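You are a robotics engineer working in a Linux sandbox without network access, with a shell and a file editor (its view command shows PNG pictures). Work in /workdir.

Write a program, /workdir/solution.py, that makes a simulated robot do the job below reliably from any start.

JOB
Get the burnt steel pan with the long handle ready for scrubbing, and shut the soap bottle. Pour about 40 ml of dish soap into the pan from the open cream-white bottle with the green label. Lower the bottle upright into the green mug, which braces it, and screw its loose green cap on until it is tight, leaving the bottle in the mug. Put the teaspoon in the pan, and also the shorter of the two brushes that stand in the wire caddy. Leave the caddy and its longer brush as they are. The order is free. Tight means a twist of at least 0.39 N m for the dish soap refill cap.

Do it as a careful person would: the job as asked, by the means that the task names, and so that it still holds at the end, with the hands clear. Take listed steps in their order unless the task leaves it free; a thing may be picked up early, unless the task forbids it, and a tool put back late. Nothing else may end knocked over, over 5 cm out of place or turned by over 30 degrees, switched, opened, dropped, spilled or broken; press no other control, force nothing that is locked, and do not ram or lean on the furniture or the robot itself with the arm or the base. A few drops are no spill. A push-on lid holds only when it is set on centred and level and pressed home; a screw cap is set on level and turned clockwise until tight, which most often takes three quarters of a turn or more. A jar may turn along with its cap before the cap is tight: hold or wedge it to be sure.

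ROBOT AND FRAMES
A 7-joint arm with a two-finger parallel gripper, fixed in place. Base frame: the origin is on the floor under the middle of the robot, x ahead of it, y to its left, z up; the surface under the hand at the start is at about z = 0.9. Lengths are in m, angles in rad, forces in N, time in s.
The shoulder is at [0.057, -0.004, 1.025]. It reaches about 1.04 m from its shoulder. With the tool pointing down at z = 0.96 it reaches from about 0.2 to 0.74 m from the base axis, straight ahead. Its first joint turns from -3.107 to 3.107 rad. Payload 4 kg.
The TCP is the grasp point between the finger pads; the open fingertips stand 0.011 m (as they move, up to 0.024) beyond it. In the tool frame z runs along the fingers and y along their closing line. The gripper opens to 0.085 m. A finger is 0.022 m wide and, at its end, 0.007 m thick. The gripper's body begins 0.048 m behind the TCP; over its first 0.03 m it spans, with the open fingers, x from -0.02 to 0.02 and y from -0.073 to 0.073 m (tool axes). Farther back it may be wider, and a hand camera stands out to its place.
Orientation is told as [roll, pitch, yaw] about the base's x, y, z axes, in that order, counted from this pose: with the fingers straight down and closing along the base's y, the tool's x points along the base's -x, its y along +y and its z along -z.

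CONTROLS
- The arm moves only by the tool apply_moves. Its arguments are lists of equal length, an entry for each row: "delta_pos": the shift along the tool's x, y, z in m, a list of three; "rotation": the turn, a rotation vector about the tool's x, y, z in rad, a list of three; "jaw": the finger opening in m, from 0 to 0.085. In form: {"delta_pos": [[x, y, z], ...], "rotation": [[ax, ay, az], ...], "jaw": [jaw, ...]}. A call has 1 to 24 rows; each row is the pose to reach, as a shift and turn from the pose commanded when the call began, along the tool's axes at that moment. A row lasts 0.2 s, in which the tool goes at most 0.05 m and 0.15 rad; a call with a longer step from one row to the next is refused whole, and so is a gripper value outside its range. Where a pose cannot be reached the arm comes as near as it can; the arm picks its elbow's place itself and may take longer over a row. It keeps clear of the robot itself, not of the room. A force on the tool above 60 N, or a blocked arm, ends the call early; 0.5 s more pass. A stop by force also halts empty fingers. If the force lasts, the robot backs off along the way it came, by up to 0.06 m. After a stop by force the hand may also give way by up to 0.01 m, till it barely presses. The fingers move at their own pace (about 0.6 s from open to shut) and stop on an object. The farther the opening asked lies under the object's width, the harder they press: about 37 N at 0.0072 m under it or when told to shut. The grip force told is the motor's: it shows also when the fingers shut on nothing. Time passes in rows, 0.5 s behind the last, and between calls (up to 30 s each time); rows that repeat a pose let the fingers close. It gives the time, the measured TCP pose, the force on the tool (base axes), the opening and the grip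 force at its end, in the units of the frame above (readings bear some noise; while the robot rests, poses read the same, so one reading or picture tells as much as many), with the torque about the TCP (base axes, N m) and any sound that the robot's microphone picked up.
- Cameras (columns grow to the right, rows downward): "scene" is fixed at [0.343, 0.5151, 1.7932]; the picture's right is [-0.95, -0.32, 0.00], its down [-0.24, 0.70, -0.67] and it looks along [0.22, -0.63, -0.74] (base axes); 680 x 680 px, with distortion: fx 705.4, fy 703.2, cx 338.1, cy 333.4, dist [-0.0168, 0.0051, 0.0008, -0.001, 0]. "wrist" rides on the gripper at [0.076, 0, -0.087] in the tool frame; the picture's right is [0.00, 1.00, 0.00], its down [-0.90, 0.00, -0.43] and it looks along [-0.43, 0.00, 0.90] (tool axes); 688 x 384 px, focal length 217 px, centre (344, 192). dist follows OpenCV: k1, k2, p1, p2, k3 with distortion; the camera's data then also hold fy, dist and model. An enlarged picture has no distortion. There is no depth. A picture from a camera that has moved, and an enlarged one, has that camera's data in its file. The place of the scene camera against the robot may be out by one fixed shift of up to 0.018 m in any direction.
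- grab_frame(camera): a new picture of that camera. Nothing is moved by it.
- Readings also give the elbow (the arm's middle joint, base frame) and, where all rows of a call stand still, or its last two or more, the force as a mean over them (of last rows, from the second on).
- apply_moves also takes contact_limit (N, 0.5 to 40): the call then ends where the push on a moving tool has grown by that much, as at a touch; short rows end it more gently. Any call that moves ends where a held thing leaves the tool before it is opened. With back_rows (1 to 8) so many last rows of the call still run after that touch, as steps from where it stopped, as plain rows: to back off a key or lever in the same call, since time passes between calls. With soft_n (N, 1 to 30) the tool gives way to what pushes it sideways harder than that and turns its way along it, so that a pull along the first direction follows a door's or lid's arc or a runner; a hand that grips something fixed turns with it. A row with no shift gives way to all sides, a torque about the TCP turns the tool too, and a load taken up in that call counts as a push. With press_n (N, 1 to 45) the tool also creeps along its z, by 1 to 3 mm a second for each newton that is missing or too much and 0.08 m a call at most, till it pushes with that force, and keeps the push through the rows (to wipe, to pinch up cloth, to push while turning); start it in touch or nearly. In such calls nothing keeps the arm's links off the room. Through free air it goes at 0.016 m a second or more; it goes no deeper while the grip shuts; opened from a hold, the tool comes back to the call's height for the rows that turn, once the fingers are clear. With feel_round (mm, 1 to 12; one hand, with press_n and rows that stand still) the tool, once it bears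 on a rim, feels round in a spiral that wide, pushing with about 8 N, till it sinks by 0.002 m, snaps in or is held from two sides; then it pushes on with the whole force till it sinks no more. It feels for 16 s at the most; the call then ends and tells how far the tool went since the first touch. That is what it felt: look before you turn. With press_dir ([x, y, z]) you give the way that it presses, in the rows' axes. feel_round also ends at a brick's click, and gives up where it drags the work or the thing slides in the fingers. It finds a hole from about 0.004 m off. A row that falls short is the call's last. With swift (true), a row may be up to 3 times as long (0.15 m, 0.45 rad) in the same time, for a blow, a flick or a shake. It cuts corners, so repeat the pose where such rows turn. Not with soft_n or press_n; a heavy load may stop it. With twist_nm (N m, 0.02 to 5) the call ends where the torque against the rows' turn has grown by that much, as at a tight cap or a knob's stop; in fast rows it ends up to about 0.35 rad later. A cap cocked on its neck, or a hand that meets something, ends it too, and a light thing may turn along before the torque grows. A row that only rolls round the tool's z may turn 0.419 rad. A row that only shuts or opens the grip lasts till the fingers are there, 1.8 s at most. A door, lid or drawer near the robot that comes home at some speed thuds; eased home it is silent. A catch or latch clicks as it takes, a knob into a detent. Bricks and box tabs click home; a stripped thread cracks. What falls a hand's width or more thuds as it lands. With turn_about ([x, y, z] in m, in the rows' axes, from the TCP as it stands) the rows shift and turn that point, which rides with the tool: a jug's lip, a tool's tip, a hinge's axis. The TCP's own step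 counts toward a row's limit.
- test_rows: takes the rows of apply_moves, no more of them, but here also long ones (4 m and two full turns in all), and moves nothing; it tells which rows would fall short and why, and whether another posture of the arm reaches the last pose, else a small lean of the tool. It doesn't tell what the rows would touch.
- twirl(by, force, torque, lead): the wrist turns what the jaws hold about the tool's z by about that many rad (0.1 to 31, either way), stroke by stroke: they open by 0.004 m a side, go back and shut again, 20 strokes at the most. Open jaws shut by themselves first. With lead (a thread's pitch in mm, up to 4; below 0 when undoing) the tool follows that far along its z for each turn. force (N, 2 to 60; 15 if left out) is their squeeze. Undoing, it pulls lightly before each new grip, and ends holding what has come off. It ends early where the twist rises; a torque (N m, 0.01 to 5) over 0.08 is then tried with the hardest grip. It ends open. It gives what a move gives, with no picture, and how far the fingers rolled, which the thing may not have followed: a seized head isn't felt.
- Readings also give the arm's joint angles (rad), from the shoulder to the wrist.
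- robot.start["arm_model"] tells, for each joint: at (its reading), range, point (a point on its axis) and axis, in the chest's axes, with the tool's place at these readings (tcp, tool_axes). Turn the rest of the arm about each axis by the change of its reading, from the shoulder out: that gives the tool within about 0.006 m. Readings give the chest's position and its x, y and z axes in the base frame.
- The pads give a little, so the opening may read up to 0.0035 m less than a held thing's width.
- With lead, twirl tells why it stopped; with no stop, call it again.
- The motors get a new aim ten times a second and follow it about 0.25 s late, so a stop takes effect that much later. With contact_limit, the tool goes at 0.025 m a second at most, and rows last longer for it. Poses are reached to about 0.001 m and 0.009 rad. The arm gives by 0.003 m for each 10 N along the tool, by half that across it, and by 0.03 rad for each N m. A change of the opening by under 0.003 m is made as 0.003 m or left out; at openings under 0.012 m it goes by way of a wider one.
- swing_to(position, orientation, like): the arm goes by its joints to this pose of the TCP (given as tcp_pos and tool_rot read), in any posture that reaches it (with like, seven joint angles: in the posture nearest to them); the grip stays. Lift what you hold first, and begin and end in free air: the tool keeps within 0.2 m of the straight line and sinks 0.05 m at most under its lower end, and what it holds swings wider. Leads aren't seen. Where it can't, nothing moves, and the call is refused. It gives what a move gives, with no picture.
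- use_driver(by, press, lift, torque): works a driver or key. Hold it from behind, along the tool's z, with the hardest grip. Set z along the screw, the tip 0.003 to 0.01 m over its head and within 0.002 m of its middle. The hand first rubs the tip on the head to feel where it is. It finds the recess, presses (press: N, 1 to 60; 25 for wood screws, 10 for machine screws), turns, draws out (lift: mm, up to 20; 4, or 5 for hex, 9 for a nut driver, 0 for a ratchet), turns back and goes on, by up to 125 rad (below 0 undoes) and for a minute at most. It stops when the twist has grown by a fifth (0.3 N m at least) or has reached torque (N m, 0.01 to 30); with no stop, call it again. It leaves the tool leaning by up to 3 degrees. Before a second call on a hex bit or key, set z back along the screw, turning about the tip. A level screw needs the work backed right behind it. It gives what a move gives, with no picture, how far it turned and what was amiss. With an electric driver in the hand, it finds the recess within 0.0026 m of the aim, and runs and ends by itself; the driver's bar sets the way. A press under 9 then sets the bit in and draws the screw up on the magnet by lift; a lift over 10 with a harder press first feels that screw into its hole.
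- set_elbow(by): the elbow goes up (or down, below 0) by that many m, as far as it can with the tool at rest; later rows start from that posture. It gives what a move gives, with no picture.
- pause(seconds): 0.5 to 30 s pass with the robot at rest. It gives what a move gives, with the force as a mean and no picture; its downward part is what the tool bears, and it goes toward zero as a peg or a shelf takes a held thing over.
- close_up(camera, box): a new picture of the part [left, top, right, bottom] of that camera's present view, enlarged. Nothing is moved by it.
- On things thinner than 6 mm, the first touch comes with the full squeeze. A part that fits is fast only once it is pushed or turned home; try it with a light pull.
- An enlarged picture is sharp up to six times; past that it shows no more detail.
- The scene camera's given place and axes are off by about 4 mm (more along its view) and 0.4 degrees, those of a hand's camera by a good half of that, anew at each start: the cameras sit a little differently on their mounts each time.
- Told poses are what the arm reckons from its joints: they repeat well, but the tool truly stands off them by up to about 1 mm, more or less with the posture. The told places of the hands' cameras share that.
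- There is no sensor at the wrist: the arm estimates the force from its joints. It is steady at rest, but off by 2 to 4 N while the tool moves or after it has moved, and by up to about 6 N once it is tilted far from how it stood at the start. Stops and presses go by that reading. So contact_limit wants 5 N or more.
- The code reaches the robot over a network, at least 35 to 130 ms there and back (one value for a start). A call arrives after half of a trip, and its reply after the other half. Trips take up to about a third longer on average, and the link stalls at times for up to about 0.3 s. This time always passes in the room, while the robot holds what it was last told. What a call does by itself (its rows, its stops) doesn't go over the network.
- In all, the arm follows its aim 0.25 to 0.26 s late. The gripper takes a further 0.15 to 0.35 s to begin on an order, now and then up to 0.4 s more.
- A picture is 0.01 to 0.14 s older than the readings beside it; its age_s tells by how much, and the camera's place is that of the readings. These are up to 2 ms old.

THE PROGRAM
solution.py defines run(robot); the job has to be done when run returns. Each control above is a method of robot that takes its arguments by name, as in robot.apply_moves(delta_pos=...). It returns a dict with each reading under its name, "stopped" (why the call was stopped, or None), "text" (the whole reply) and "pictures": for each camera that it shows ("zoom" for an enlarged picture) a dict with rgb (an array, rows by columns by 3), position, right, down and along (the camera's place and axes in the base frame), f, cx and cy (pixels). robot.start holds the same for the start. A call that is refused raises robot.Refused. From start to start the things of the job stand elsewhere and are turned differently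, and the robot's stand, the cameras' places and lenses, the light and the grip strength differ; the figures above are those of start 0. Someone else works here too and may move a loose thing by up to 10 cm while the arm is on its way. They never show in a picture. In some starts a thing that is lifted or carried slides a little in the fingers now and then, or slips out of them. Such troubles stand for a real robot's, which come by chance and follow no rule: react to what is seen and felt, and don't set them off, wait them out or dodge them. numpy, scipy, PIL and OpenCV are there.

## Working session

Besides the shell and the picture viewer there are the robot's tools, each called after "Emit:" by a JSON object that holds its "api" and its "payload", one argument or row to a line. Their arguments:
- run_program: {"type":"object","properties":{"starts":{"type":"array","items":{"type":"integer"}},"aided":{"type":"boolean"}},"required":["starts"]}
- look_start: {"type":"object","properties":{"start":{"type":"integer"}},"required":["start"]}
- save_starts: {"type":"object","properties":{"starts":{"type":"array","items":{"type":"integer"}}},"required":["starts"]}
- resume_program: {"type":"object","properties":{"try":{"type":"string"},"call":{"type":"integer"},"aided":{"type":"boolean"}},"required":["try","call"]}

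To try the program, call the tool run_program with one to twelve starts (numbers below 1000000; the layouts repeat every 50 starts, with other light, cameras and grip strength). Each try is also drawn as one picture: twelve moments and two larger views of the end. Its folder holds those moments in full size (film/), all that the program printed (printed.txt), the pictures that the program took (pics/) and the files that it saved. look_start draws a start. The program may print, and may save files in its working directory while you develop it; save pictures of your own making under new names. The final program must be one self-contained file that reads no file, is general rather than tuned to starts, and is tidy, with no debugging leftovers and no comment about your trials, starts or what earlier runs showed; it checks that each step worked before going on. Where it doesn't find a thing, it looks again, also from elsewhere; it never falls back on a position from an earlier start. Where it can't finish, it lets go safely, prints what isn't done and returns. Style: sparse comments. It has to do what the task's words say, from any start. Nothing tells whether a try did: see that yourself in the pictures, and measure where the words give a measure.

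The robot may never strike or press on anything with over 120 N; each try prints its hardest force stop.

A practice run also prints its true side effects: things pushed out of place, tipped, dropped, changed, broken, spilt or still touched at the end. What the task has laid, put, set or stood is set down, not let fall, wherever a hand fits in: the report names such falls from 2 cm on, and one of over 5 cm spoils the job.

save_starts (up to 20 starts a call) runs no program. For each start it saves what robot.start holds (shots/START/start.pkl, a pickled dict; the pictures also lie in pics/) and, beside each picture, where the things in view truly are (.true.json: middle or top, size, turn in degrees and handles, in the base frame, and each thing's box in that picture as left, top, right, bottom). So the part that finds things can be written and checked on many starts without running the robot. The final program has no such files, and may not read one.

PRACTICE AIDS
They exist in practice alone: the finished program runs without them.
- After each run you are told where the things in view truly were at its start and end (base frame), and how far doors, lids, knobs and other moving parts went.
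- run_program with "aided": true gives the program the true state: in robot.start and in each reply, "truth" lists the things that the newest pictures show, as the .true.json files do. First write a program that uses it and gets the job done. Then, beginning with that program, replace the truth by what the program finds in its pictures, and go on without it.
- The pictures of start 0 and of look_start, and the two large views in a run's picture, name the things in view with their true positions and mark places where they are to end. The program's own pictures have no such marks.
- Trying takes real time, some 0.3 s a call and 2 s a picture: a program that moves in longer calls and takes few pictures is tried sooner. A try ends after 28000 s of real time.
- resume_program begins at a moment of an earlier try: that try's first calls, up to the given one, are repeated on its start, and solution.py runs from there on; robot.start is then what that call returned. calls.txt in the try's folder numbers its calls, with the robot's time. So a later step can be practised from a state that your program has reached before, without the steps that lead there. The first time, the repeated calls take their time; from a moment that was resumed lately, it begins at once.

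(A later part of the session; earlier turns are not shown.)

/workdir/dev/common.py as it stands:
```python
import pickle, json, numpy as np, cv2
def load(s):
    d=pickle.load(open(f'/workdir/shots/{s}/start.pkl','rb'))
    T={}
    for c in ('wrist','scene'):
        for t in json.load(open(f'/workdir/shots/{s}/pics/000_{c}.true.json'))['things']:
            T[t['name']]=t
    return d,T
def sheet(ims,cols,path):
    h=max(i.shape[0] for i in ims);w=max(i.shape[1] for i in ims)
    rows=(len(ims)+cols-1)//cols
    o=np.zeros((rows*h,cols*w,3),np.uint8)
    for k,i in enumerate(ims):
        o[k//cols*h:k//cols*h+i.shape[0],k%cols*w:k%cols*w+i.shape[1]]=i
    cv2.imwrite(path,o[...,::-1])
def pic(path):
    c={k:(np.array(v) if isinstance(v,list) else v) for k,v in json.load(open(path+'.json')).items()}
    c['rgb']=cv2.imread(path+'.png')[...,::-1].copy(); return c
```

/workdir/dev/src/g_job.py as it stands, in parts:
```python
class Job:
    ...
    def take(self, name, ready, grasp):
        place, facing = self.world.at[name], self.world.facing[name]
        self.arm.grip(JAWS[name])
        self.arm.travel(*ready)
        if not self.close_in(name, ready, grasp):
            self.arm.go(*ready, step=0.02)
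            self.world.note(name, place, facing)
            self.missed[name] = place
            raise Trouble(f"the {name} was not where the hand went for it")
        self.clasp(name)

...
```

```bash
cd /workdir/dev && sed -i 's/place, facing = self.world.at\[name\], self.world.facing\[name\]/place, facing = self.world.at[name], self.world.facing.get(name)/' src/g_job.py; export OMP_NUM_THREADS=1; timeout 570 python3 fake.py "list(range(50))+list(range(150,200))" x 2>&1 | tail -20
```

```text
(no output)
```

```bash
cd /workdir/dev && cat src/[a-g]_*.py rec.py > ../solution.py && python3 -m py_compile ../solution.py
```

```text
(no output)
```

Emit:
{"api": "run_program", "payload": {
  "starts": [225,226,227,229,230,231,232,234,236,237,238,239],
  "aided": true
}}

```text
start 225: the program ran to its end; ended at 79 s after 35 calls; force stops 0; side effects: none; picture: runs/035_start225/film.png
truly, at the start (base frame, m): dish soap refill bottle middle [0.7, -0.112, 0.995], turned -22.0 degrees; burnt milk pan middle [0.856, -0.271, 0.949], turned -88.0 degrees; used mug middle [0.271, -0.281, 0.947], turned 87.0 degrees; used teaspoon middle [0.554, -0.191, 0.907], turned -8.0 degrees; coconut fibre pot brush middle [0.813, 0.185, 1.004], turned 130.0 degrees; dish soap refill cap middle [0.53, -0.1, 0.909], turned -90.0 degrees
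truly, at the end (base frame, m): dish soap refill bottle middle [0.7, -0.112, 0.995], turned -22.0 degrees; burnt milk pan middle [0.856, -0.271, 0.949], turned -88.0 degrees; used mug middle [0.271, -0.281, 0.947], turned 87.0 degrees; used teaspoon middle [0.554, -0.191, 0.907], turned -8.0 degrees; coconut fibre pot brush middle [0.813, 0.185, 1.004], turned 130.0 degrees; soap pump middle [0.841, 0.076, 1.051], slid to -0.0 (shut 0.0, open 0.011); pump collar middle [0.848, 0.076, 0.985], turned -91.0 degrees; soap dispenser middle [0.848, 0.076, 0.98], turned -91.0 degrees; dish soap refill cap middle [0.53, -0.1, 0.909], turned -90.0 degrees; clip jaw middle [0.773, 0.116, 0.924], turned to -0.0 degrees (shut -20.0, open 24.0); wire hanging clip middle [0.797, 0.117, 0.935], turned -90.0 degrees; wire sink caddy middle [0.855, 0.133, 0.958], turned -90.0 degrees; greasy dinner plate middle [0.625, -0.47, 0.912], turned -90.0 degrees; wooden dish brush middle [0.86, 0.19, 1.03], turned 146.0 degrees; striped knitted scrubber middle [0.779, 0.12, 0.86], its own corners [[0.776, 0.163, 0.813], [0.777, 0.087, 0.805], [0.785, 0.076, 0.906], [0.778, 0.151, 0.915]], 15% lying open; used teacup middle [0.85, -0.565, 0.931], turned -60.0 degrees
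truly, parts that move: tap spout turns from 0 (shut) to 55 (open) degrees: 0 at the start, 0 to 0 on the way, 0 at the end; cutlery unit drawer slides from 0 (shut) to 565 (open) mm: 0 at the start, 0 to 0 on the way, 0 at the end; soap pump slides from 0 (shut) to 11 (open) mm: -0 at the start, -0 to -0 on the way, -0 at the end; clip jaw turns from -20 (shut) to 24 (open) degrees: -0 at the start, -0 to -0 on the way, -0 at the end
)
                ~~~~~~~~~~~~^^^^^^^^^^^^^^^^^^^^^^^^^^^^^^^^^^^^^^^^^^^^^^^^^^^^^^^^^^^^^^^^^^^^^
_pickle.PicklingError: Can't pickle <class '<run_path>.View'>: import of module '<run_path>' failed

start 226: the program ran to its end; ended at 77 s after 34 calls; force stops 0; side effects: none; picture: runs/035_start226/film.png
truly, at the start (base frame, m): dish soap refill bottle middle [0.589, -0.112, 0.995], turned -47.0 degrees; burnt milk pan middle [0.763, -0.125, 0.949], turned 90.0 degrees; used mug middle [0.268, -0.308, 0.947], turned -150.0 degrees; used teaspoon middle [0.551, -0.248, 0.907], turned -137.0 degrees; coconut fibre pot brush middle [0.762, 0.185, 1.004], turned 130.0 degrees; dish soap refill cap middle [0.48, -0.1, 0.909], turned -90.0 degrees; soap pump middle [0.791, 0.076, 1.051], slid to -0.0 (shut 0.0, open 0.011)
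truly, at the end (base frame, m): dish soap refill bottle middle [0.589, -0.112, 0.995], turned -47.0 degrees; burnt milk pan middle [0.763, -0.125, 0.949], turned 90.0 degrees; used mug middle [0.268, -0.308, 0.947], turned -150.0 degrees; used teaspoon middle [0.551, -0.248, 0.907], turned -137.0 degrees; coconut fibre pot brush middle [0.762, 0.185, 1.004], turned 130.0 degrees; soap pump middle [0.791, 0.076, 1.051], slid to -0.0 (shut 0.0, open 0.011); pump collar middle [0.798, 0.076, 0.985], turned -91.0 degrees; soap dispenser middle [0.798, 0.076, 0.98], turned -91.0 degrees; dish soap refill cap middle [0.48, -0.1, 0.909], turned -90.0 degrees; wire hanging clip middle [0.747, 0.117, 0.935], turned -90.0 degrees; clip jaw middle [0.723, 0.116, 0.924], turned to -0.0 degrees (shut -20.0, open 24.0); greasy dinner plate middle [0.575, -0.47, 0.912], turned -90.0 degrees; wire sink caddy middle [0.805, 0.134, 0.958], turned -90.0 degrees; wooden dish brush middle [0.81, 0.19, 1.03], turned 146.0 degrees; striped knitted scrubber middle [0.728, 0.12, 0.86], its own corners [[0.726, 0.163, 0.813], [0.727, 0.088, 0.805], [0.735, 0.077, 0.906], [0.728, 0.151, 0.915]], 15% lying open; used teacup middle [0.8, -0.565, 0.931], turned -60.0 degrees
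truly, parts that move: soap pump slides from 0 (shut) to 11 (open) mm: -0 at the start, -0 to -0 on the way, -0 at the end; tap spout turns from 0 (shut) to 55 (open) degrees: 0 at the start, 0 to 0 on the way, 0 at the end; cutlery unit drawer slides from 0 (shut) to 565 (open) mm: 0 at the start, 0 to 0 on the way, 0 at the end; clip jaw turns from -20 (shut) to 24 (open) degrees: -0 at the start, -0 to -0 on the way, -0 at the end
)
                ~~~~~~~~~~~~^^^^^^^^^^^^^^^^^^^^^^^^^^^^^^^^^^^^^^^^^^^^^^^^^^^^^^^^^^^^^^^^^^^^^
_pickle.PicklingError: Can't pickle <class '<run_path>.View'>: import of module '<run_path>' failed

start 227: the program ran to its end; ended at 84 s after 43 calls; force stops 0; side effects: none; picture: runs/035_start227/film.png
truly, at the start (base frame, m): dish soap refill bottle middle [0.585, -0.018, 0.995], turned 19.0 degrees; burnt milk pan middle [0.763, -0.075, 0.949], turned 90.0 degrees; used mug middle [0.246, -0.259, 0.947], turned -19.0 degrees; used teaspoon middle [0.529, -0.205, 0.907], turned -59.0 degrees; coconut fibre pot brush middle [0.763, 0.235, 1.004], turned 130.0 degrees; dish soap refill cap middle [0.48, -0.05, 0.909], turned -90.0 degrees
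truly, at the end (base frame, m): dish soap refill bottle middle [0.585, -0.018, 0.995], turned 19.0 degrees; burnt milk pan middle [0.763, -0.075, 0.949], turned 90.0 degrees; used mug middle [0.246, -0.259, 0.947], turned -19.0 degrees; used teaspoon middle [0.529, -0.205, 0.907], turned -59.0 degrees; coconut fibre pot brush middle [0.763, 0.235, 1.004], turned 130.0 degrees; soap pump middle [0.791, 0.126, 1.051], slid to -0.0 (shut 0.0, open 0.011); pump collar middle [0.798, 0.126, 0.985], turned -91.0 degrees; soap dispenser middle [0.798, 0.126, 0.98], turned -91.0 degrees; dish soap refill cap middle [0.48, -0.05, 0.909], turned -90.0 degrees; wire hanging clip middle [0.747, 0.167, 0.935], turned -90.0 degrees; clip jaw middle [0.723, 0.166, 0.924], turned to -0.0 degrees (shut -20.0, open 24.0); greasy dinner plate middle [0.575, -0.42, 0.912], turned -90.0 degrees; wire sink caddy middle [0.805, 0.183, 0.958], turned -90.0 degrees; wooden dish brush middle [0.81, 0.24, 1.03], turned 146.0 degrees; striped knitted scrubber middle [0.729, 0.17, 0.86], its own corners [[0.726, 0.213, 0.813], [0.727, 0.137, 0.805], [0.735, 0.126, 0.906], [0.728, 0.201, 0.915]], 15% lying open; used teacup middle [0.8, -0.515, 0.931], turned -60.0 degrees
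truly, parts that move: tap spout turns from 0 (shut) to 55 (open) degrees: 0 at the start, 0 to 0 on the way, 0 at the end; soap pump slides from 0 (shut) to 11 (open) mm: -0 at the start, -0 to -0 on the way, -0 at the end; cutlery unit drawer slides from 0 (shut) to 565 (open) mm: 0 at the start, 0 to 0 on the way, 0 at the end; clip jaw turns from -20 (shut) to 24 (open) degrees: -0 at the start, -0 to -0 on the way, -0 at the end
)
                ~~~~~~~~~~~~^^^^^^^^^^^^^^^^^^^^^^^^^^^^^^^^^^^^^^^^^^^^^^^^^^^^^^^^^^^^^^^^^^^^^
_pickle.PicklingError: Can't pickle <class '<run_path>.View'>: import of module '<run_path>' failed

start 229: the program ran to its end; ended at 75 s after 37 calls; force stops 0; side effects: none; picture: runs/035_start229/film.png
truly, at the start (base frame, m): dish soap refill bottle middle [0.616, -0.045, 0.995], turned -134.0 degrees; burnt milk pan middle [0.763, -0.075, 0.949], turned 90.0 degrees; used mug middle [0.376, -0.037, 0.947], turned -21.0 degrees; used teaspoon middle [0.623, -0.186, 0.907], turned 72.0 degrees; coconut fibre pot brush middle [0.762, 0.235, 1.004], turned 130.0 degrees; dish soap refill cap middle [0.48, -0.05, 0.909], turned -90.0 degrees
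truly, at the end (base frame, m): dish soap refill bottle middle [0.616, -0.045, 0.995], turned -134.0 degrees; burnt milk pan middle [0.763, -0.075, 0.949], turned 90.0 degrees; used mug middle [0.376, -0.037, 0.947], turned -21.0 degrees; used teaspoon middle [0.623, -0.186, 0.907], turned 72.0 degrees; coconut fibre pot brush middle [0.762, 0.235, 1.004], turned 130.0 degrees; soap pump middle [0.791, 0.126, 1.051], slid to -0.0 (shut 0.0, open 0.011); pump collar middle [0.798, 0.126, 0.985], turned -91.0 degrees; soap dispenser middle [0.798, 0.126, 0.98], turned -91.0 degrees; dish soap refill cap middle [0.48, -0.05, 0.909], turned -90.0 degrees; wire hanging clip middle [0.747, 0.167, 0.935], turned -90.0 degrees; clip jaw middle [0.723, 0.166, 0.924], turned to -0.0 degrees (shut -20.0, open 24.0); greasy dinner plate middle [0.575, -0.42, 0.912], turned -90.0 degrees; wire sink caddy middle [0.805, 0.184, 0.958], turned -90.0 degrees; wooden dish brush middle [0.81, 0.24, 1.03], turned 146.0 degrees; striped knitted scrubber middle [0.728, 0.17, 0.86], its own corners [[0.726, 0.213, 0.813], [0.727, 0.138, 0.805], [0.735, 0.127, 0.906], [0.728, 0.201, 0.915]], 15% lying open; used teacup middle [0.8, -0.515, 0.931], turned -60.0 degrees
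truly, parts that move: cutlery unit drawer slides from 0 (shut) to 565 (open) mm: 0 at the start, 0 to 0 on the way, 0 at the end; clip jaw turns from -20 (shut) to 24 (open) degrees: -0 at the start, -0 to -0 on the way, -0 at the end; soap pump slides from 0 (shut) to 11 (open) mm: -0 at the start, -0 to -0 on the way, -0 at the end
)
                ~~~~~~~~~~~~^^^^^^^^^^^^^^^^^^^^^^^^^^^^^^^^^^^^^^^^^^^^^^^^^^^^^^^^^^^^^^^^^^^^^
_pickle.PicklingError: Can't pickle <class '<run_path>.View'>: import of module '<run_path>' failed

start 230: the program ran to its end; ended at 82 s after 39 calls; force stops 0; side effects: none; picture: runs/035_start230/film.png
truly, at the start (base frame, m): dish soap refill bottle middle [0.578, -0.11, 0.995], turned -137.0 degrees; burnt milk pan middle [0.763, -0.125, 0.949], turned 90.0 degrees; used mug middle [0.229, -0.368, 0.947], turned -98.0 degrees; used teaspoon middle [0.524, -0.234, 0.907], turned 165.0 degrees; coconut fibre pot brush middle [0.762, 0.185, 1.004], turned 130.0 degrees; dish soap refill cap middle [0.48, -0.1, 0.909], turned -90.0 degrees
truly, at the end (base frame, m): dish soap refill bottle middle [0.578, -0.11, 0.995], turned -137.0 degrees; burnt milk pan middle [0.763, -0.125, 0.949], turned 90.0 degrees; used mug middle [0.229, -0.368, 0.947], turned -98.0 degrees; used teaspoon middle [0.524, -0.234, 0.907], turned 165.0 degrees; coconut fibre pot brush middle [0.762, 0.185, 1.004], turned 130.0 degrees; soap pump middle [0.791, 0.076, 1.051], slid to -0.0 (shut 0.0, open 0.011); pump collar middle [0.798, 0.076, 0.985], turned -91.0 degrees; soap dispenser middle [0.798, 0.076, 0.98], turned -91.0 degrees; dish soap refill cap middle [0.48, -0.1, 0.909], turned -90.0 degrees; wire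 hanging clip middle [0.747, 0.117, 0.935], turned -90.0 degrees; clip jaw middle [0.723, 0.116, 0.924], turned to -0.0 degrees (shut -20.0, open 24.0); wire sink caddy middle [0.805, 0.134, 0.958], turned -90.0 degrees; greasy dinner plate middle [0.575, -0.47, 0.912], turned -90.0 degrees; striped knitted scrubber middle [0.728, 0.12, 0.86], its own corners [[0.726, 0.163, 0.813], [0.727, 0.088, 0.805], [0.735, 0.077, 0.906], [0.728, 0.151, 0.915]], 15% lying open; used teacup middle [0.8, -0.565, 0.931], turned -60.0 degrees
truly, parts that move: tap spout turns from 0 (shut) to 55 (open) degrees: 0 at the start, 0 to 0 on the way, 0 at the end; cutlery unit drawer slides from 0 (shut) to 565 (open) mm: 0 at the start, 0 to 0 on the way, 0 at the end; soap pump slides from 0 (shut) to 11 (open) mm: -0 at the start, -0 to -0 on the way, -0 at the end; clip jaw turns from -20 (shut) to 24 (open) degrees: -0 at the start, -0 to -0 on the way, -0 at the end
)
                ~~~~~~~~~~~~^^^^^^^^^^^^^^^^^^^^^^^^^^^^^^^^^^^^^^^^^^^^^^^^^^^^^^^^^^^^^^^^^^^^^
_pickle.PicklingError: Can't pickle <class '<run_path>.View'>: import of module '<run_path>' failed

start 231: the program ran to its end; ended at 133 s after 61 calls; force stops 0; side effects: none; picture: runs/035_start231/film.png
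truly, at the start (base frame, m): dish soap refill bottle middle [0.618, -0.038, 0.995], turned 65.0 degrees; burnt milk pan middle [0.763, -0.075, 0.949], turned 90.0 degrees; used mug middle [0.36, -0.362, 0.947], turned -80.0 degrees; used teaspoon middle [0.484, -0.175, 0.907], turned 61.0 degrees; coconut fibre pot brush middle [0.763, 0.235, 1.004], turned 130.0 degrees; dish soap refill cap middle [0.48, -0.05, 0.909], turned -90.0 degrees
truly, at the end (base frame, m): dish soap refill bottle middle [0.618, -0.038, 0.995], turned 65.0 degrees; burnt milk pan middle [0.763, -0.075, 0.949], turned 90.0 degrees; used mug middle [0.36, -0.362, 0.947], turned -80.0 degrees; used teaspoon middle [0.484, -0.175, 0.907], turned 61.0 degrees; coconut fibre pot brush middle [0.763, 0.235, 1.004], turned 130.0 degrees
TROUBLE survey there is no room for the hand 
TROUBLE survey there is no room for the hand 
TROUBLE survey there is no room for the hand 
Nothing is done: there is no room for the hand.

start 232: the program ran to its end; ended at 80 s after 30 calls; force stops 0; side effects: none; picture: runs/035_start232/film.png
truly, at the start (base frame, m): dish soap refill bottle middle [0.672, -0.126, 0.995], turned 125.0 degrees; burnt milk pan middle [0.877, -0.238, 0.949], turned -80.0 degrees; used mug middle [0.367, -0.36, 0.947], turned 88.0 degrees; used teaspoon middle [0.647, -0.264, 0.907], turned 38.0 degrees; coconut fibre pot brush middle [0.812, 0.135, 1.004], turned 130.0 degrees; tap spout middle [0.723, 0.318, 1.193], turned to 0.0 degrees (shut 0.0, open 55.0); tap lever middle [0.832, 0.23, 1.033], turned to 0.0 degrees (shut 0.0, open 18.0)
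truly, at the end (base frame, m): dish soap refill bottle middle [0.672, -0.126, 0.995], turned 125.0 degrees; burnt milk pan middle [0.877, -0.238, 0.949], turned -80.0 degrees; used mug middle [0.367, -0.36, 0.947], turned 88.0 degrees; used teaspoon middle [0.647, -0.264, 0.907], turned 38.0 degrees; coconut fibre pot brush middle [0.812, 0.135, 1.004], turned 130.0 degrees; soap pump middle [0.841, 0.026, 1.051], slid to -0.0 (shut 0.0, open 0.011); pump collar middle [0.848, 0.026, 0.985], turned -91.0 degrees; soap dispenser middle [0.848, 0.026, 0.98], turned -91.0 degrees; wire hanging clip middle [0.797, 0.067, 0.935], turned -90.0 degrees; clip jaw middle [0.773, 0.066, 0.924], turned to -0.0 degrees (shut -20.0, open 24.0); wooden dish brush middle [0.86, 0.14, 1.03], turned 146.0 degrees; wire sink caddy middle [0.855, 0.084, 0.958], turned -90.0 degrees; dish soap refill cap middle [0.53, -0.15, 0.909], turned -90.0 degrees; striped knitted scrubber middle [0.778, 0.07, 0.86], its own corners [[0.776, 0.113, 0.813], [0.777, 0.038, 0.805], [0.785, 0.027, 0.906], [0.778, 0.101, 0.915]], 15% lying open; tap lever middle [0.832, 0.23, 1.033], turned to 0.0 degrees (shut 0.0, open 18.0); wooden chopping board middle [0.931, 0.21, 1.093], turned -90.0 degrees
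truly, parts that move: tap spout turns from 0 (shut) to 55 (open) degrees: 0 at the start, 0 to 0 on the way, 0 at the end; tap lever turns from 0 (shut) to 18 (open) degrees: 0 at the start, 0 to 0 on the way, 0 at the end; cutlery unit drawer slides from 0 (shut) to 565 (open) mm: 0 at the start, 0 to 0 on the way, 0 at the end; soap pump slides from 0 (shut) to 11 (open) mm: -0 at the start, -0 to -0 on the way, -0 at the end; clip jaw turns from -20 (shut) to 24 (open) degrees: -0 at the start, -0 to -0 on the way, -0 at the end; tap heat hub turns from 0 (shut) to 70 (open) degrees: -0 at the start, -0 to -0 on the way, -0 at the end
)
                ~~~~~~~~~~~~^^^^^^^^^^^^^^^^^^^^^^^^^^^^^^^^^^^^^^^^^^^^^^^^^^^^^^^^^^^^^^^^^^^^^
_pickle.PicklingError: Can't pickle <class '<run_path>.View'>: import of module '<run_path>' failed

start 234: the program ran to its end; ended at 119 s after 59 calls; force stops 0; side effects: none; picture: runs/035_start234/film.png
truly, at the start (base frame, m): dish soap refill bottle middle [0.561, -0.14, 0.995], turned -61.0 degrees; burnt milk pan middle [0.756, -0.147, 0.949], turned 87.0 degrees; used mug middle [0.322, -0.297, 0.947], turned -154.0 degrees; used teaspoon middle [0.532, -0.255, 0.907], turned -2.0 degrees; coconut fibre pot brush middle [0.763, 0.185, 1.004], turned 130.0 degrees
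truly, at the end (base frame, m): dish soap refill bottle middle [0.561, -0.14, 0.995], turned -61.0 degrees; burnt milk pan middle [0.756, -0.147, 0.949], turned 87.0 degrees; used mug middle [0.322, -0.297, 0.947], turned -154.0 degrees; used teaspoon middle [0.532, -0.255, 0.907], turned -2.0 degrees; coconut fibre pot brush middle [0.763, 0.185, 1.004], turned 130.0 degrees
TROUBLE survey there is no room for the hand 
TROUBLE survey there is no room for the hand 
TROUBLE survey there is no room for the hand 
Nothing is done: there is no room for the hand.

start 236: the program ran to its end; ended at 83 s after 39 calls; force stops 0; side effects: none; picture: runs/035_start236/film.png
truly, at the start (base frame, m): dish soap refill bottle middle [0.61, -0.062, 0.995], turned -10.0 degrees; burnt milk pan middle [0.813, -0.075, 0.949], turned 90.0 degrees; used mug middle [0.367, -0.133, 0.947], turned 48.0 degrees; used teaspoon middle [0.572, -0.146, 0.907], turned 173.0 degrees; coconut fibre pot brush middle [0.813, 0.235, 1.004], turned 130.0 degrees; dish soap refill cap middle [0.53, -0.05, 0.909], turned -90.0 degrees
truly, at the end (base frame, m): dish soap refill bottle middle [0.61, -0.062, 0.995], turned -10.0 degrees; burnt milk pan middle [0.813, -0.075, 0.949], turned 90.0 degrees; used mug middle [0.367, -0.133, 0.947], turned 48.0 degrees; used teaspoon middle [0.572, -0.146, 0.907], turned 173.0 degrees; coconut fibre pot brush middle [0.813, 0.235, 1.004], turned 130.0 degrees; soap pump middle [0.841, 0.126, 1.051], slid to -0.0 (shut 0.0, open 0.011); pump collar middle [0.848, 0.126, 0.985], turned -91.0 degrees; soap dispenser middle [0.848, 0.126, 0.98], turned -91.0 degrees; dish soap refill cap middle [0.53, -0.05, 0.909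], turned -90.0 degrees; wire hanging clip middle [0.797, 0.167, 0.935], turned -90.0 degrees; clip jaw middle [0.773, 0.166, 0.924], turned to -0.0 degrees (shut -20.0, open 24.0); greasy dinner plate middle [0.625, -0.42, 0.912], turned -90.0 degrees; wire sink caddy middle [0.855, 0.183, 0.958], turned -90.0 degrees; wooden dish brush middle [0.86, 0.24, 1.03], turned 146.0 degrees; striped knitted scrubber middle [0.779, 0.17, 0.86], its own corners [[0.776, 0.213, 0.813], [0.777, 0.137, 0.805], [0.785, 0.126, 0.906], [0.778, 0.201, 0.915]], 15% lying open; used teacup middle [0.85, -0.515, 0.931], turned -60.0 degrees
truly, parts that move: tap spout turns from 0 (shut) to 55 (open) degrees: 0 at the start, 0 to 0 on the way, 0 at the end; cutlery unit drawer slides from 0 (shut) to 565 (open) mm: 0 at the start, 0 to 0 on the way, 0 at the end; soap pump slides from 0 (shut) to 11 (open) mm: -0 at the start, -0 to -0 on the way, -0 at the end; clip jaw turns from -20 (shut) to 24 (open) degrees: -0 at the start, -0 to -0 on the way, -0 at the end
)
                ~~~~~~~~~~~~^^^^^^^^^^^^^^^^^^^^^^^^^^^^^^^^^^^^^^^^^^^^^^^^^^^^^^^^^^^^^^^^^^^^^
_pickle.PicklingError: Can't pickle <class '<run_path>.View'>: import of module '<run_path>' failed

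start 237: the program ran to its end; ended at 131 s after 64 calls; force stops 0; side effects: none; picture: runs/035_start237/film.png
truly, at the start (base frame, m): dish soap refill bottle middle [0.496, -0.13, 0.995], turned -10.0 degrees; burnt milk pan middle [0.757, -0.146, 0.949], turned 170.0 degrees; used mug middle [0.237, -0.11, 0.947], turned 111.0 degrees; used teaspoon middle [0.484, -0.203, 0.907], turned 175.0 degrees; coconut fibre pot brush middle [0.762, 0.235, 1.004], turned 130.0 degrees; dish soap refill cap middle [0.48, -0.05, 0.909], turned -90.0 degrees
truly, at the end (base frame, m): dish soap refill bottle middle [0.496, -0.13, 0.995], turned -10.0 degrees; burnt milk pan middle [0.757, -0.146, 0.949], turned 170.0 degrees; used mug middle [0.237, -0.11, 0.947], turned 111.0 degrees; used teaspoon middle [0.484, -0.203, 0.907], turned 175.0 degrees; coconut fibre pot brush middle [0.762, 0.235, 1.004], turned 130.0 degrees
TROUBLE survey there is no room for the hand 
TROUBLE survey there is no room for the hand 
TROUBLE survey there is no room for the hand 
Nothing is done: there is no room for the hand.

start 238: the program ran to its end; ended at 84 s after 40 calls; force stops 0; side effects: none; picture: runs/035_start238/film.png
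truly, at the start (base frame, m): dish soap refill bottle middle [0.63, -0.182, 0.995], turned -102.0 degrees; burnt milk pan middle [0.871, -0.147, 0.949], turned 66.0 degrees; used mug middle [0.422, -0.325, 0.947], turned -79.0 degrees; used teaspoon middle [0.56, -0.29, 0.907], turned -10.0 degrees; coconut fibre pot brush middle [0.813, 0.185, 1.004], turned 130.0 degrees; dish soap refill cap middle [0.53, -0.1, 0.909], turned -90.0 degrees
truly, at the end (base frame, m): dish soap refill bottle middle [0.63, -0.182, 0.995], turned -102.0 degrees; burnt milk pan middle [0.871, -0.147, 0.949], turned 66.0 degrees; used mug middle [0.422, -0.325, 0.947], turned -79.0 degrees; used teaspoon middle [0.56, -0.29, 0.907], turned -10.0 degrees; coconut fibre pot brush middle [0.813, 0.185, 1.004], turned 130.0 degrees; soap pump middle [0.841, 0.076, 1.051], slid to -0.0 (shut 0.0, open 0.011); pump collar middle [0.848, 0.076, 0.985], turned -91.0 degrees; dish soap refill cap middle [0.53, -0.1, 0.909], turned -90.0 degrees; soap dispenser middle [0.848, 0.076, 0.98], turned -91.0 degrees; clip jaw middle [0.773, 0.116, 0.924], turned to -0.0 degrees (shut -20.0, open 24.0); wire hanging clip middle [0.797, 0.117, 0.935], turned -90.0 degrees; greasy dinner plate middle [0.625, -0.47, 0.912], turned -90.0 degrees; wire sink caddy middle [0.855, 0.133, 0.958], turned -90.0 degrees; wooden dish brush middle [0.86, 0.19, 1.03], turned 146.0 degrees; striped knitted scrubber middle [0.779, 0.12, 0.86], its own corners [[0.776, 0.163, 0.813], [0.777, 0.087, 0.805], [0.785, 0.076, 0.906], [0.778, 0.151, 0.915]], 15% lying open; used teacup middle [0.85, -0.565, 0.931], turned -60.0 degrees
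truly, parts that move: tap spout turns from 0 (shut) to 55 (open) degrees: 0 at the start, 0 to 0 on the way, 0 at the end; cutlery unit drawer slides from 0 (shut) to 565 (open) mm: 0 at the start, 0 to 0 on the way, 0 at the end; soap pump slides from 0 (shut) to 11 (open) mm: -0 at the start, -0 to -0 on the way, -0 at the end; clip jaw turns from -20 (shut) to 24 (open) degrees: -0 at the start, -0 to -0 on the way, -0 at the end
)
                ~~~~~~~~~~~~^^^^^^^^^^^^^^^^^^^^^^^^^^^^^^^^^^^^^^^^^^^^^^^^^^^^^^^^^^^^^^^^^^^^^
_pickle.PicklingError: Can't pickle <class '<run_path>.View'>: import of module '<run_path>' failed

start 239: the program ran to its end; ended at 82 s after 40 calls; force stops 0; side effects: none; picture: runs/035_start239/film.png
truly, at the start (base frame, m): dish soap refill bottle middle [0.643, -0.229, 0.995], turned -107.0 degrees; burnt milk pan middle [0.881, -0.09, 0.949], turned 74.0 degrees; used mug middle [0.333, -0.059, 0.947], turned 61.0 degrees; used teaspoon middle [0.523, -0.175, 0.907], turned -77.0 degrees; coconut fibre pot brush middle [0.812, 0.235, 1.004], turned 130.0 degrees; dish soap refill cap middle [0.53, -0.05, 0.909], turned -90.0 degrees
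truly, at the end (base frame, m): dish soap refill bottle middle [0.643, -0.229, 0.995], turned -107.0 degrees; burnt milk pan middle [0.881, -0.09, 0.949], turned 74.0 degrees; used mug middle [0.333, -0.059, 0.947], turned 61.0 degrees; used teaspoon middle [0.523, -0.175, 0.907], turned -77.0 degrees; coconut fibre pot brush middle [0.812, 0.235, 1.004], turned 130.0 degrees; soap pump middle [0.841, 0.126, 1.051], slid to -0.0 (shut 0.0, open 0.011); pump collar middle [0.848, 0.126, 0.985], turned -91.0 degrees; soap dispenser middle [0.848, 0.126, 0.98], turned -91.0 degrees; dish soap refill cap middle [0.53, -0.05, 0.909], turned -90.0 degrees; wire hanging clip middle [0.797, 0.167, 0.935], turned -90.0 degrees; clip jaw middle [0.773, 0.166, 0.924], turned to -0.0 degrees (shut -20.0, open 24.0); greasy dinner plate middle [0.625, -0.42, 0.912], turned -90.0 degrees; wire sink caddy middle [0.855, 0.184, 0.958], turned -90.0 degrees; wooden dish brush middle [0.86, 0.24, 1.03], turned 146.0 degrees; striped knitted scrubber middle [0.778, 0.17, 0.86], its own corners [[0.776, 0.213, 0.813], [0.777, 0.138, 0.805], [0.785, 0.127, 0.906], [0.778, 0.201, 0.915]], 15% lying open; used teacup middle [0.85, -0.515, 0.931], turned -60.0 degrees
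truly, parts that move: tap spout turns from 0 (shut) to 55 (open) degrees: 0 at the start, 0 to 0 on the way, 0 at the end; cutlery unit drawer slides from 0 (shut) to 565 (open) mm: 0 at the start, 0 to 0 on the way, 0 at the end; soap pump slides from 0 (shut) to 11 (open) mm: -0 at the start, -0 to -0 on the way, -0 at the end; clip jaw turns from -20 (shut) to 24 (open) degrees: -0 at the start, -0 to -0 on the way, -0 at the end
)
                ~~~~~~~~~~~~^^^^^^^^^^^^^^^^^^^^^^^^^^^^^^^^^^^^^^^^^^^^^^^^^^^^^^^^^^^^^^^^^^^^^
_pickle.PicklingError: Can't pickle <class '<run_path>.View'>: import of module '<run_path>' failed
```

```bash
cd /workdir; ls; ls dev dev/src; wc -l dev/src/*; cat dev/rec.py
```

```text
__pycache__
dev
pics
runs
shots
solution.py
start0
view
dev:
__pycache__
bx.sh
collect.py
common.py
data.py
dbg.py
e1.py
e2.py
e3.py
e4.py
e5.py
e6.py
e7.py
e8.py
ed.py
ex_tight.txt
fake.py
fake_more.py
kin0.py
l.py
lg.sh
lib0.py
pv.py
pw.py
r1.py
r2.py
r3.py
r4.py
r5.py
r6.py
r7.py
rec.py
res.py
sh.py
src
src_old
stub.py
sv.py
t.py
t1.py
t2.py
t3.py
t4.py
t5.py
t6.py
t7.py
t8.py
tc.py
tcal.py
tcapon.py
tk.py
tlev.py
tm.py
tplan.py
tprof.py
trel.py
tunw.py
tw.sh
x1.py
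x2.py
x3.py

dev/src:
a_base.py
b_arm.py
c_cam.py
d_a_score.py
d_fit.py
e_eyes.py
f_plan.py
g_job.py
  171 dev/src/a_base.py
  274 dev/src/b_arm.py
  140 dev/src/c_cam.py
  203 dev/src/d_a_score.py
  255 dev/src/d_fit.py
  335 dev/src/e_eyes.py
  170 dev/src/f_plan.py
  418 dev/src/g_job.py
 1966 total


import pickle, sys, traceback
NAMES={'bottle':'dish soap refill bottle','pan':'burnt milk pan','mug':'used mug','spoon':'used teaspoon','brush':'coconut fibre pot brush','cap':'dish soap refill cap','long':'wooden dish brush','wire':'wire sink caddy'}
REC=None
KNOWN='t,tcp_pos,tool_rot,force,mean force,torque,gripper_width,finger_force,joint angles,elbow,chest position,chest axes,joints allow a turn about the tool\'s z of'.split(',')
def log(*a):
    REC.lines.append('  '+' '.join(str(x) for x in a))
def say(*a):
    log(*a);print(*a)
class Rec:
    def __init__(s,robot):
        s.r=robot;s.start=robot.start;s.Refused=robot.Refused;s.T={};s.n=0;s.lines=[];s.shots=[];s.take('start',{},robot.start)
    def take(s,name,kw,o):
        if 'tcp_pos' in o: s.last=o
        f=sys._getframe();tags=[]
        while f:
            n=f.f_code.co_name
            if n not in ('take','call','run','rows','trace','<listcomp>','run0','attempt') and f.f_code.co_filename==s.take.__code__.co_filename:
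                tags.append(n+(':'+f.f_locals['name'] if isinstance(f.f_locals.get('name'),str) else ''))
            f=f.f_back
        tag='/'.join(tags[::-1]);ch=[];seen=[]
        for t in o.get('truth') or []:
            for k,v in NAMES.items():
                if t['name']==v:
                    old=s.T.get(k);s.T[k]=t;seen.append(k)
                    if not old or old['centre']!=t['centre'] or old['yaw']!=t['yaw'] or old['tilt']!=t['tilt']:
                        ch.append('%s%s y%d t%d'%(k,t['centre'],t['yaw'],t['tilt']))
                    if old and np.linalg.norm(np.subtract(old['centre'],t['centre']))>0.012 and s.last['finger_force']<1 and 'lay' not in tag:
                        print('JUMP',s.n,tag,k,old['centre'],t['centre'],t['tilt'])
        s.lines.append('%d %.1f %s %s p%s w%.4f F%s %s %s %s'%(s.n,o.get('t',0),name,tag,o.get('tcp_pos'),o.get('gripper_width',0),o.get('force'),(o.get('stopped') or '')[:70],' '.join(l for l in o.get('text','').split('\n') if 'tcp_pos' in o and s.n and l.split(':')[0] not in KNOWN and not l.startswith('stopped'))[:200],' '.join(ch)))
        for c in o.get('pictures') or {}:
            s.shots.append(dict(n=s.n,cam=c,of=kw.get('camera',c),tag=tag,T=dict(s.T),seen=seen,**{k:s.last.get(k) for k in ('tcp_pos','tool_rot','joint angles','gripper_width')}))
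    def __getattr__(s,name):
        def call(**kw):
            s.n+=1
            try: o=getattr(s.r,name)(**kw)
            except s.Refused as e:
                s.lines.append('%d REFUSED %s %s'%(s.n,name,e));s.n-=1;raise
            s.take(name,kw,o);return o
        return call
SNAP={}
def snap(job):
    d=lambda o:{k:v for k,v in o.__dict__.items() if k not in ('robot','arm','world','eyes','plan','model','lens','hold','rims','planes')}
    SNAP[REC.n]=pickle.dumps(dict(job=d(job),arm=d(job.arm),eyes=d(job.eyes),world=d(job.world)))
_attempt=Job.attempt
def attempt(job,step,tries):
    def run0():
        snap(job);log('STEP',step.__name__,REC.n);return step()
    run0.__name__=step.__name__
    return _attempt(job,run0,tries)
Job.attempt=attempt
run0=run
def run(robot):
    global REC
    REC=Rec(robot)
    try: run0(REC)
    except Exception: log(traceback.format_exc());print(traceback.format_exc()[-200:])
    pickle.dump(SNAP,open('snap.pkl','wb'));open('log.txt','w').write('\n'.join(REC.lines)+'\n');pickle.dump((REC.shots,{k:v for k,v in robot.start.items() if k!='pictures'}),open('shots.pkl','wb'))
```

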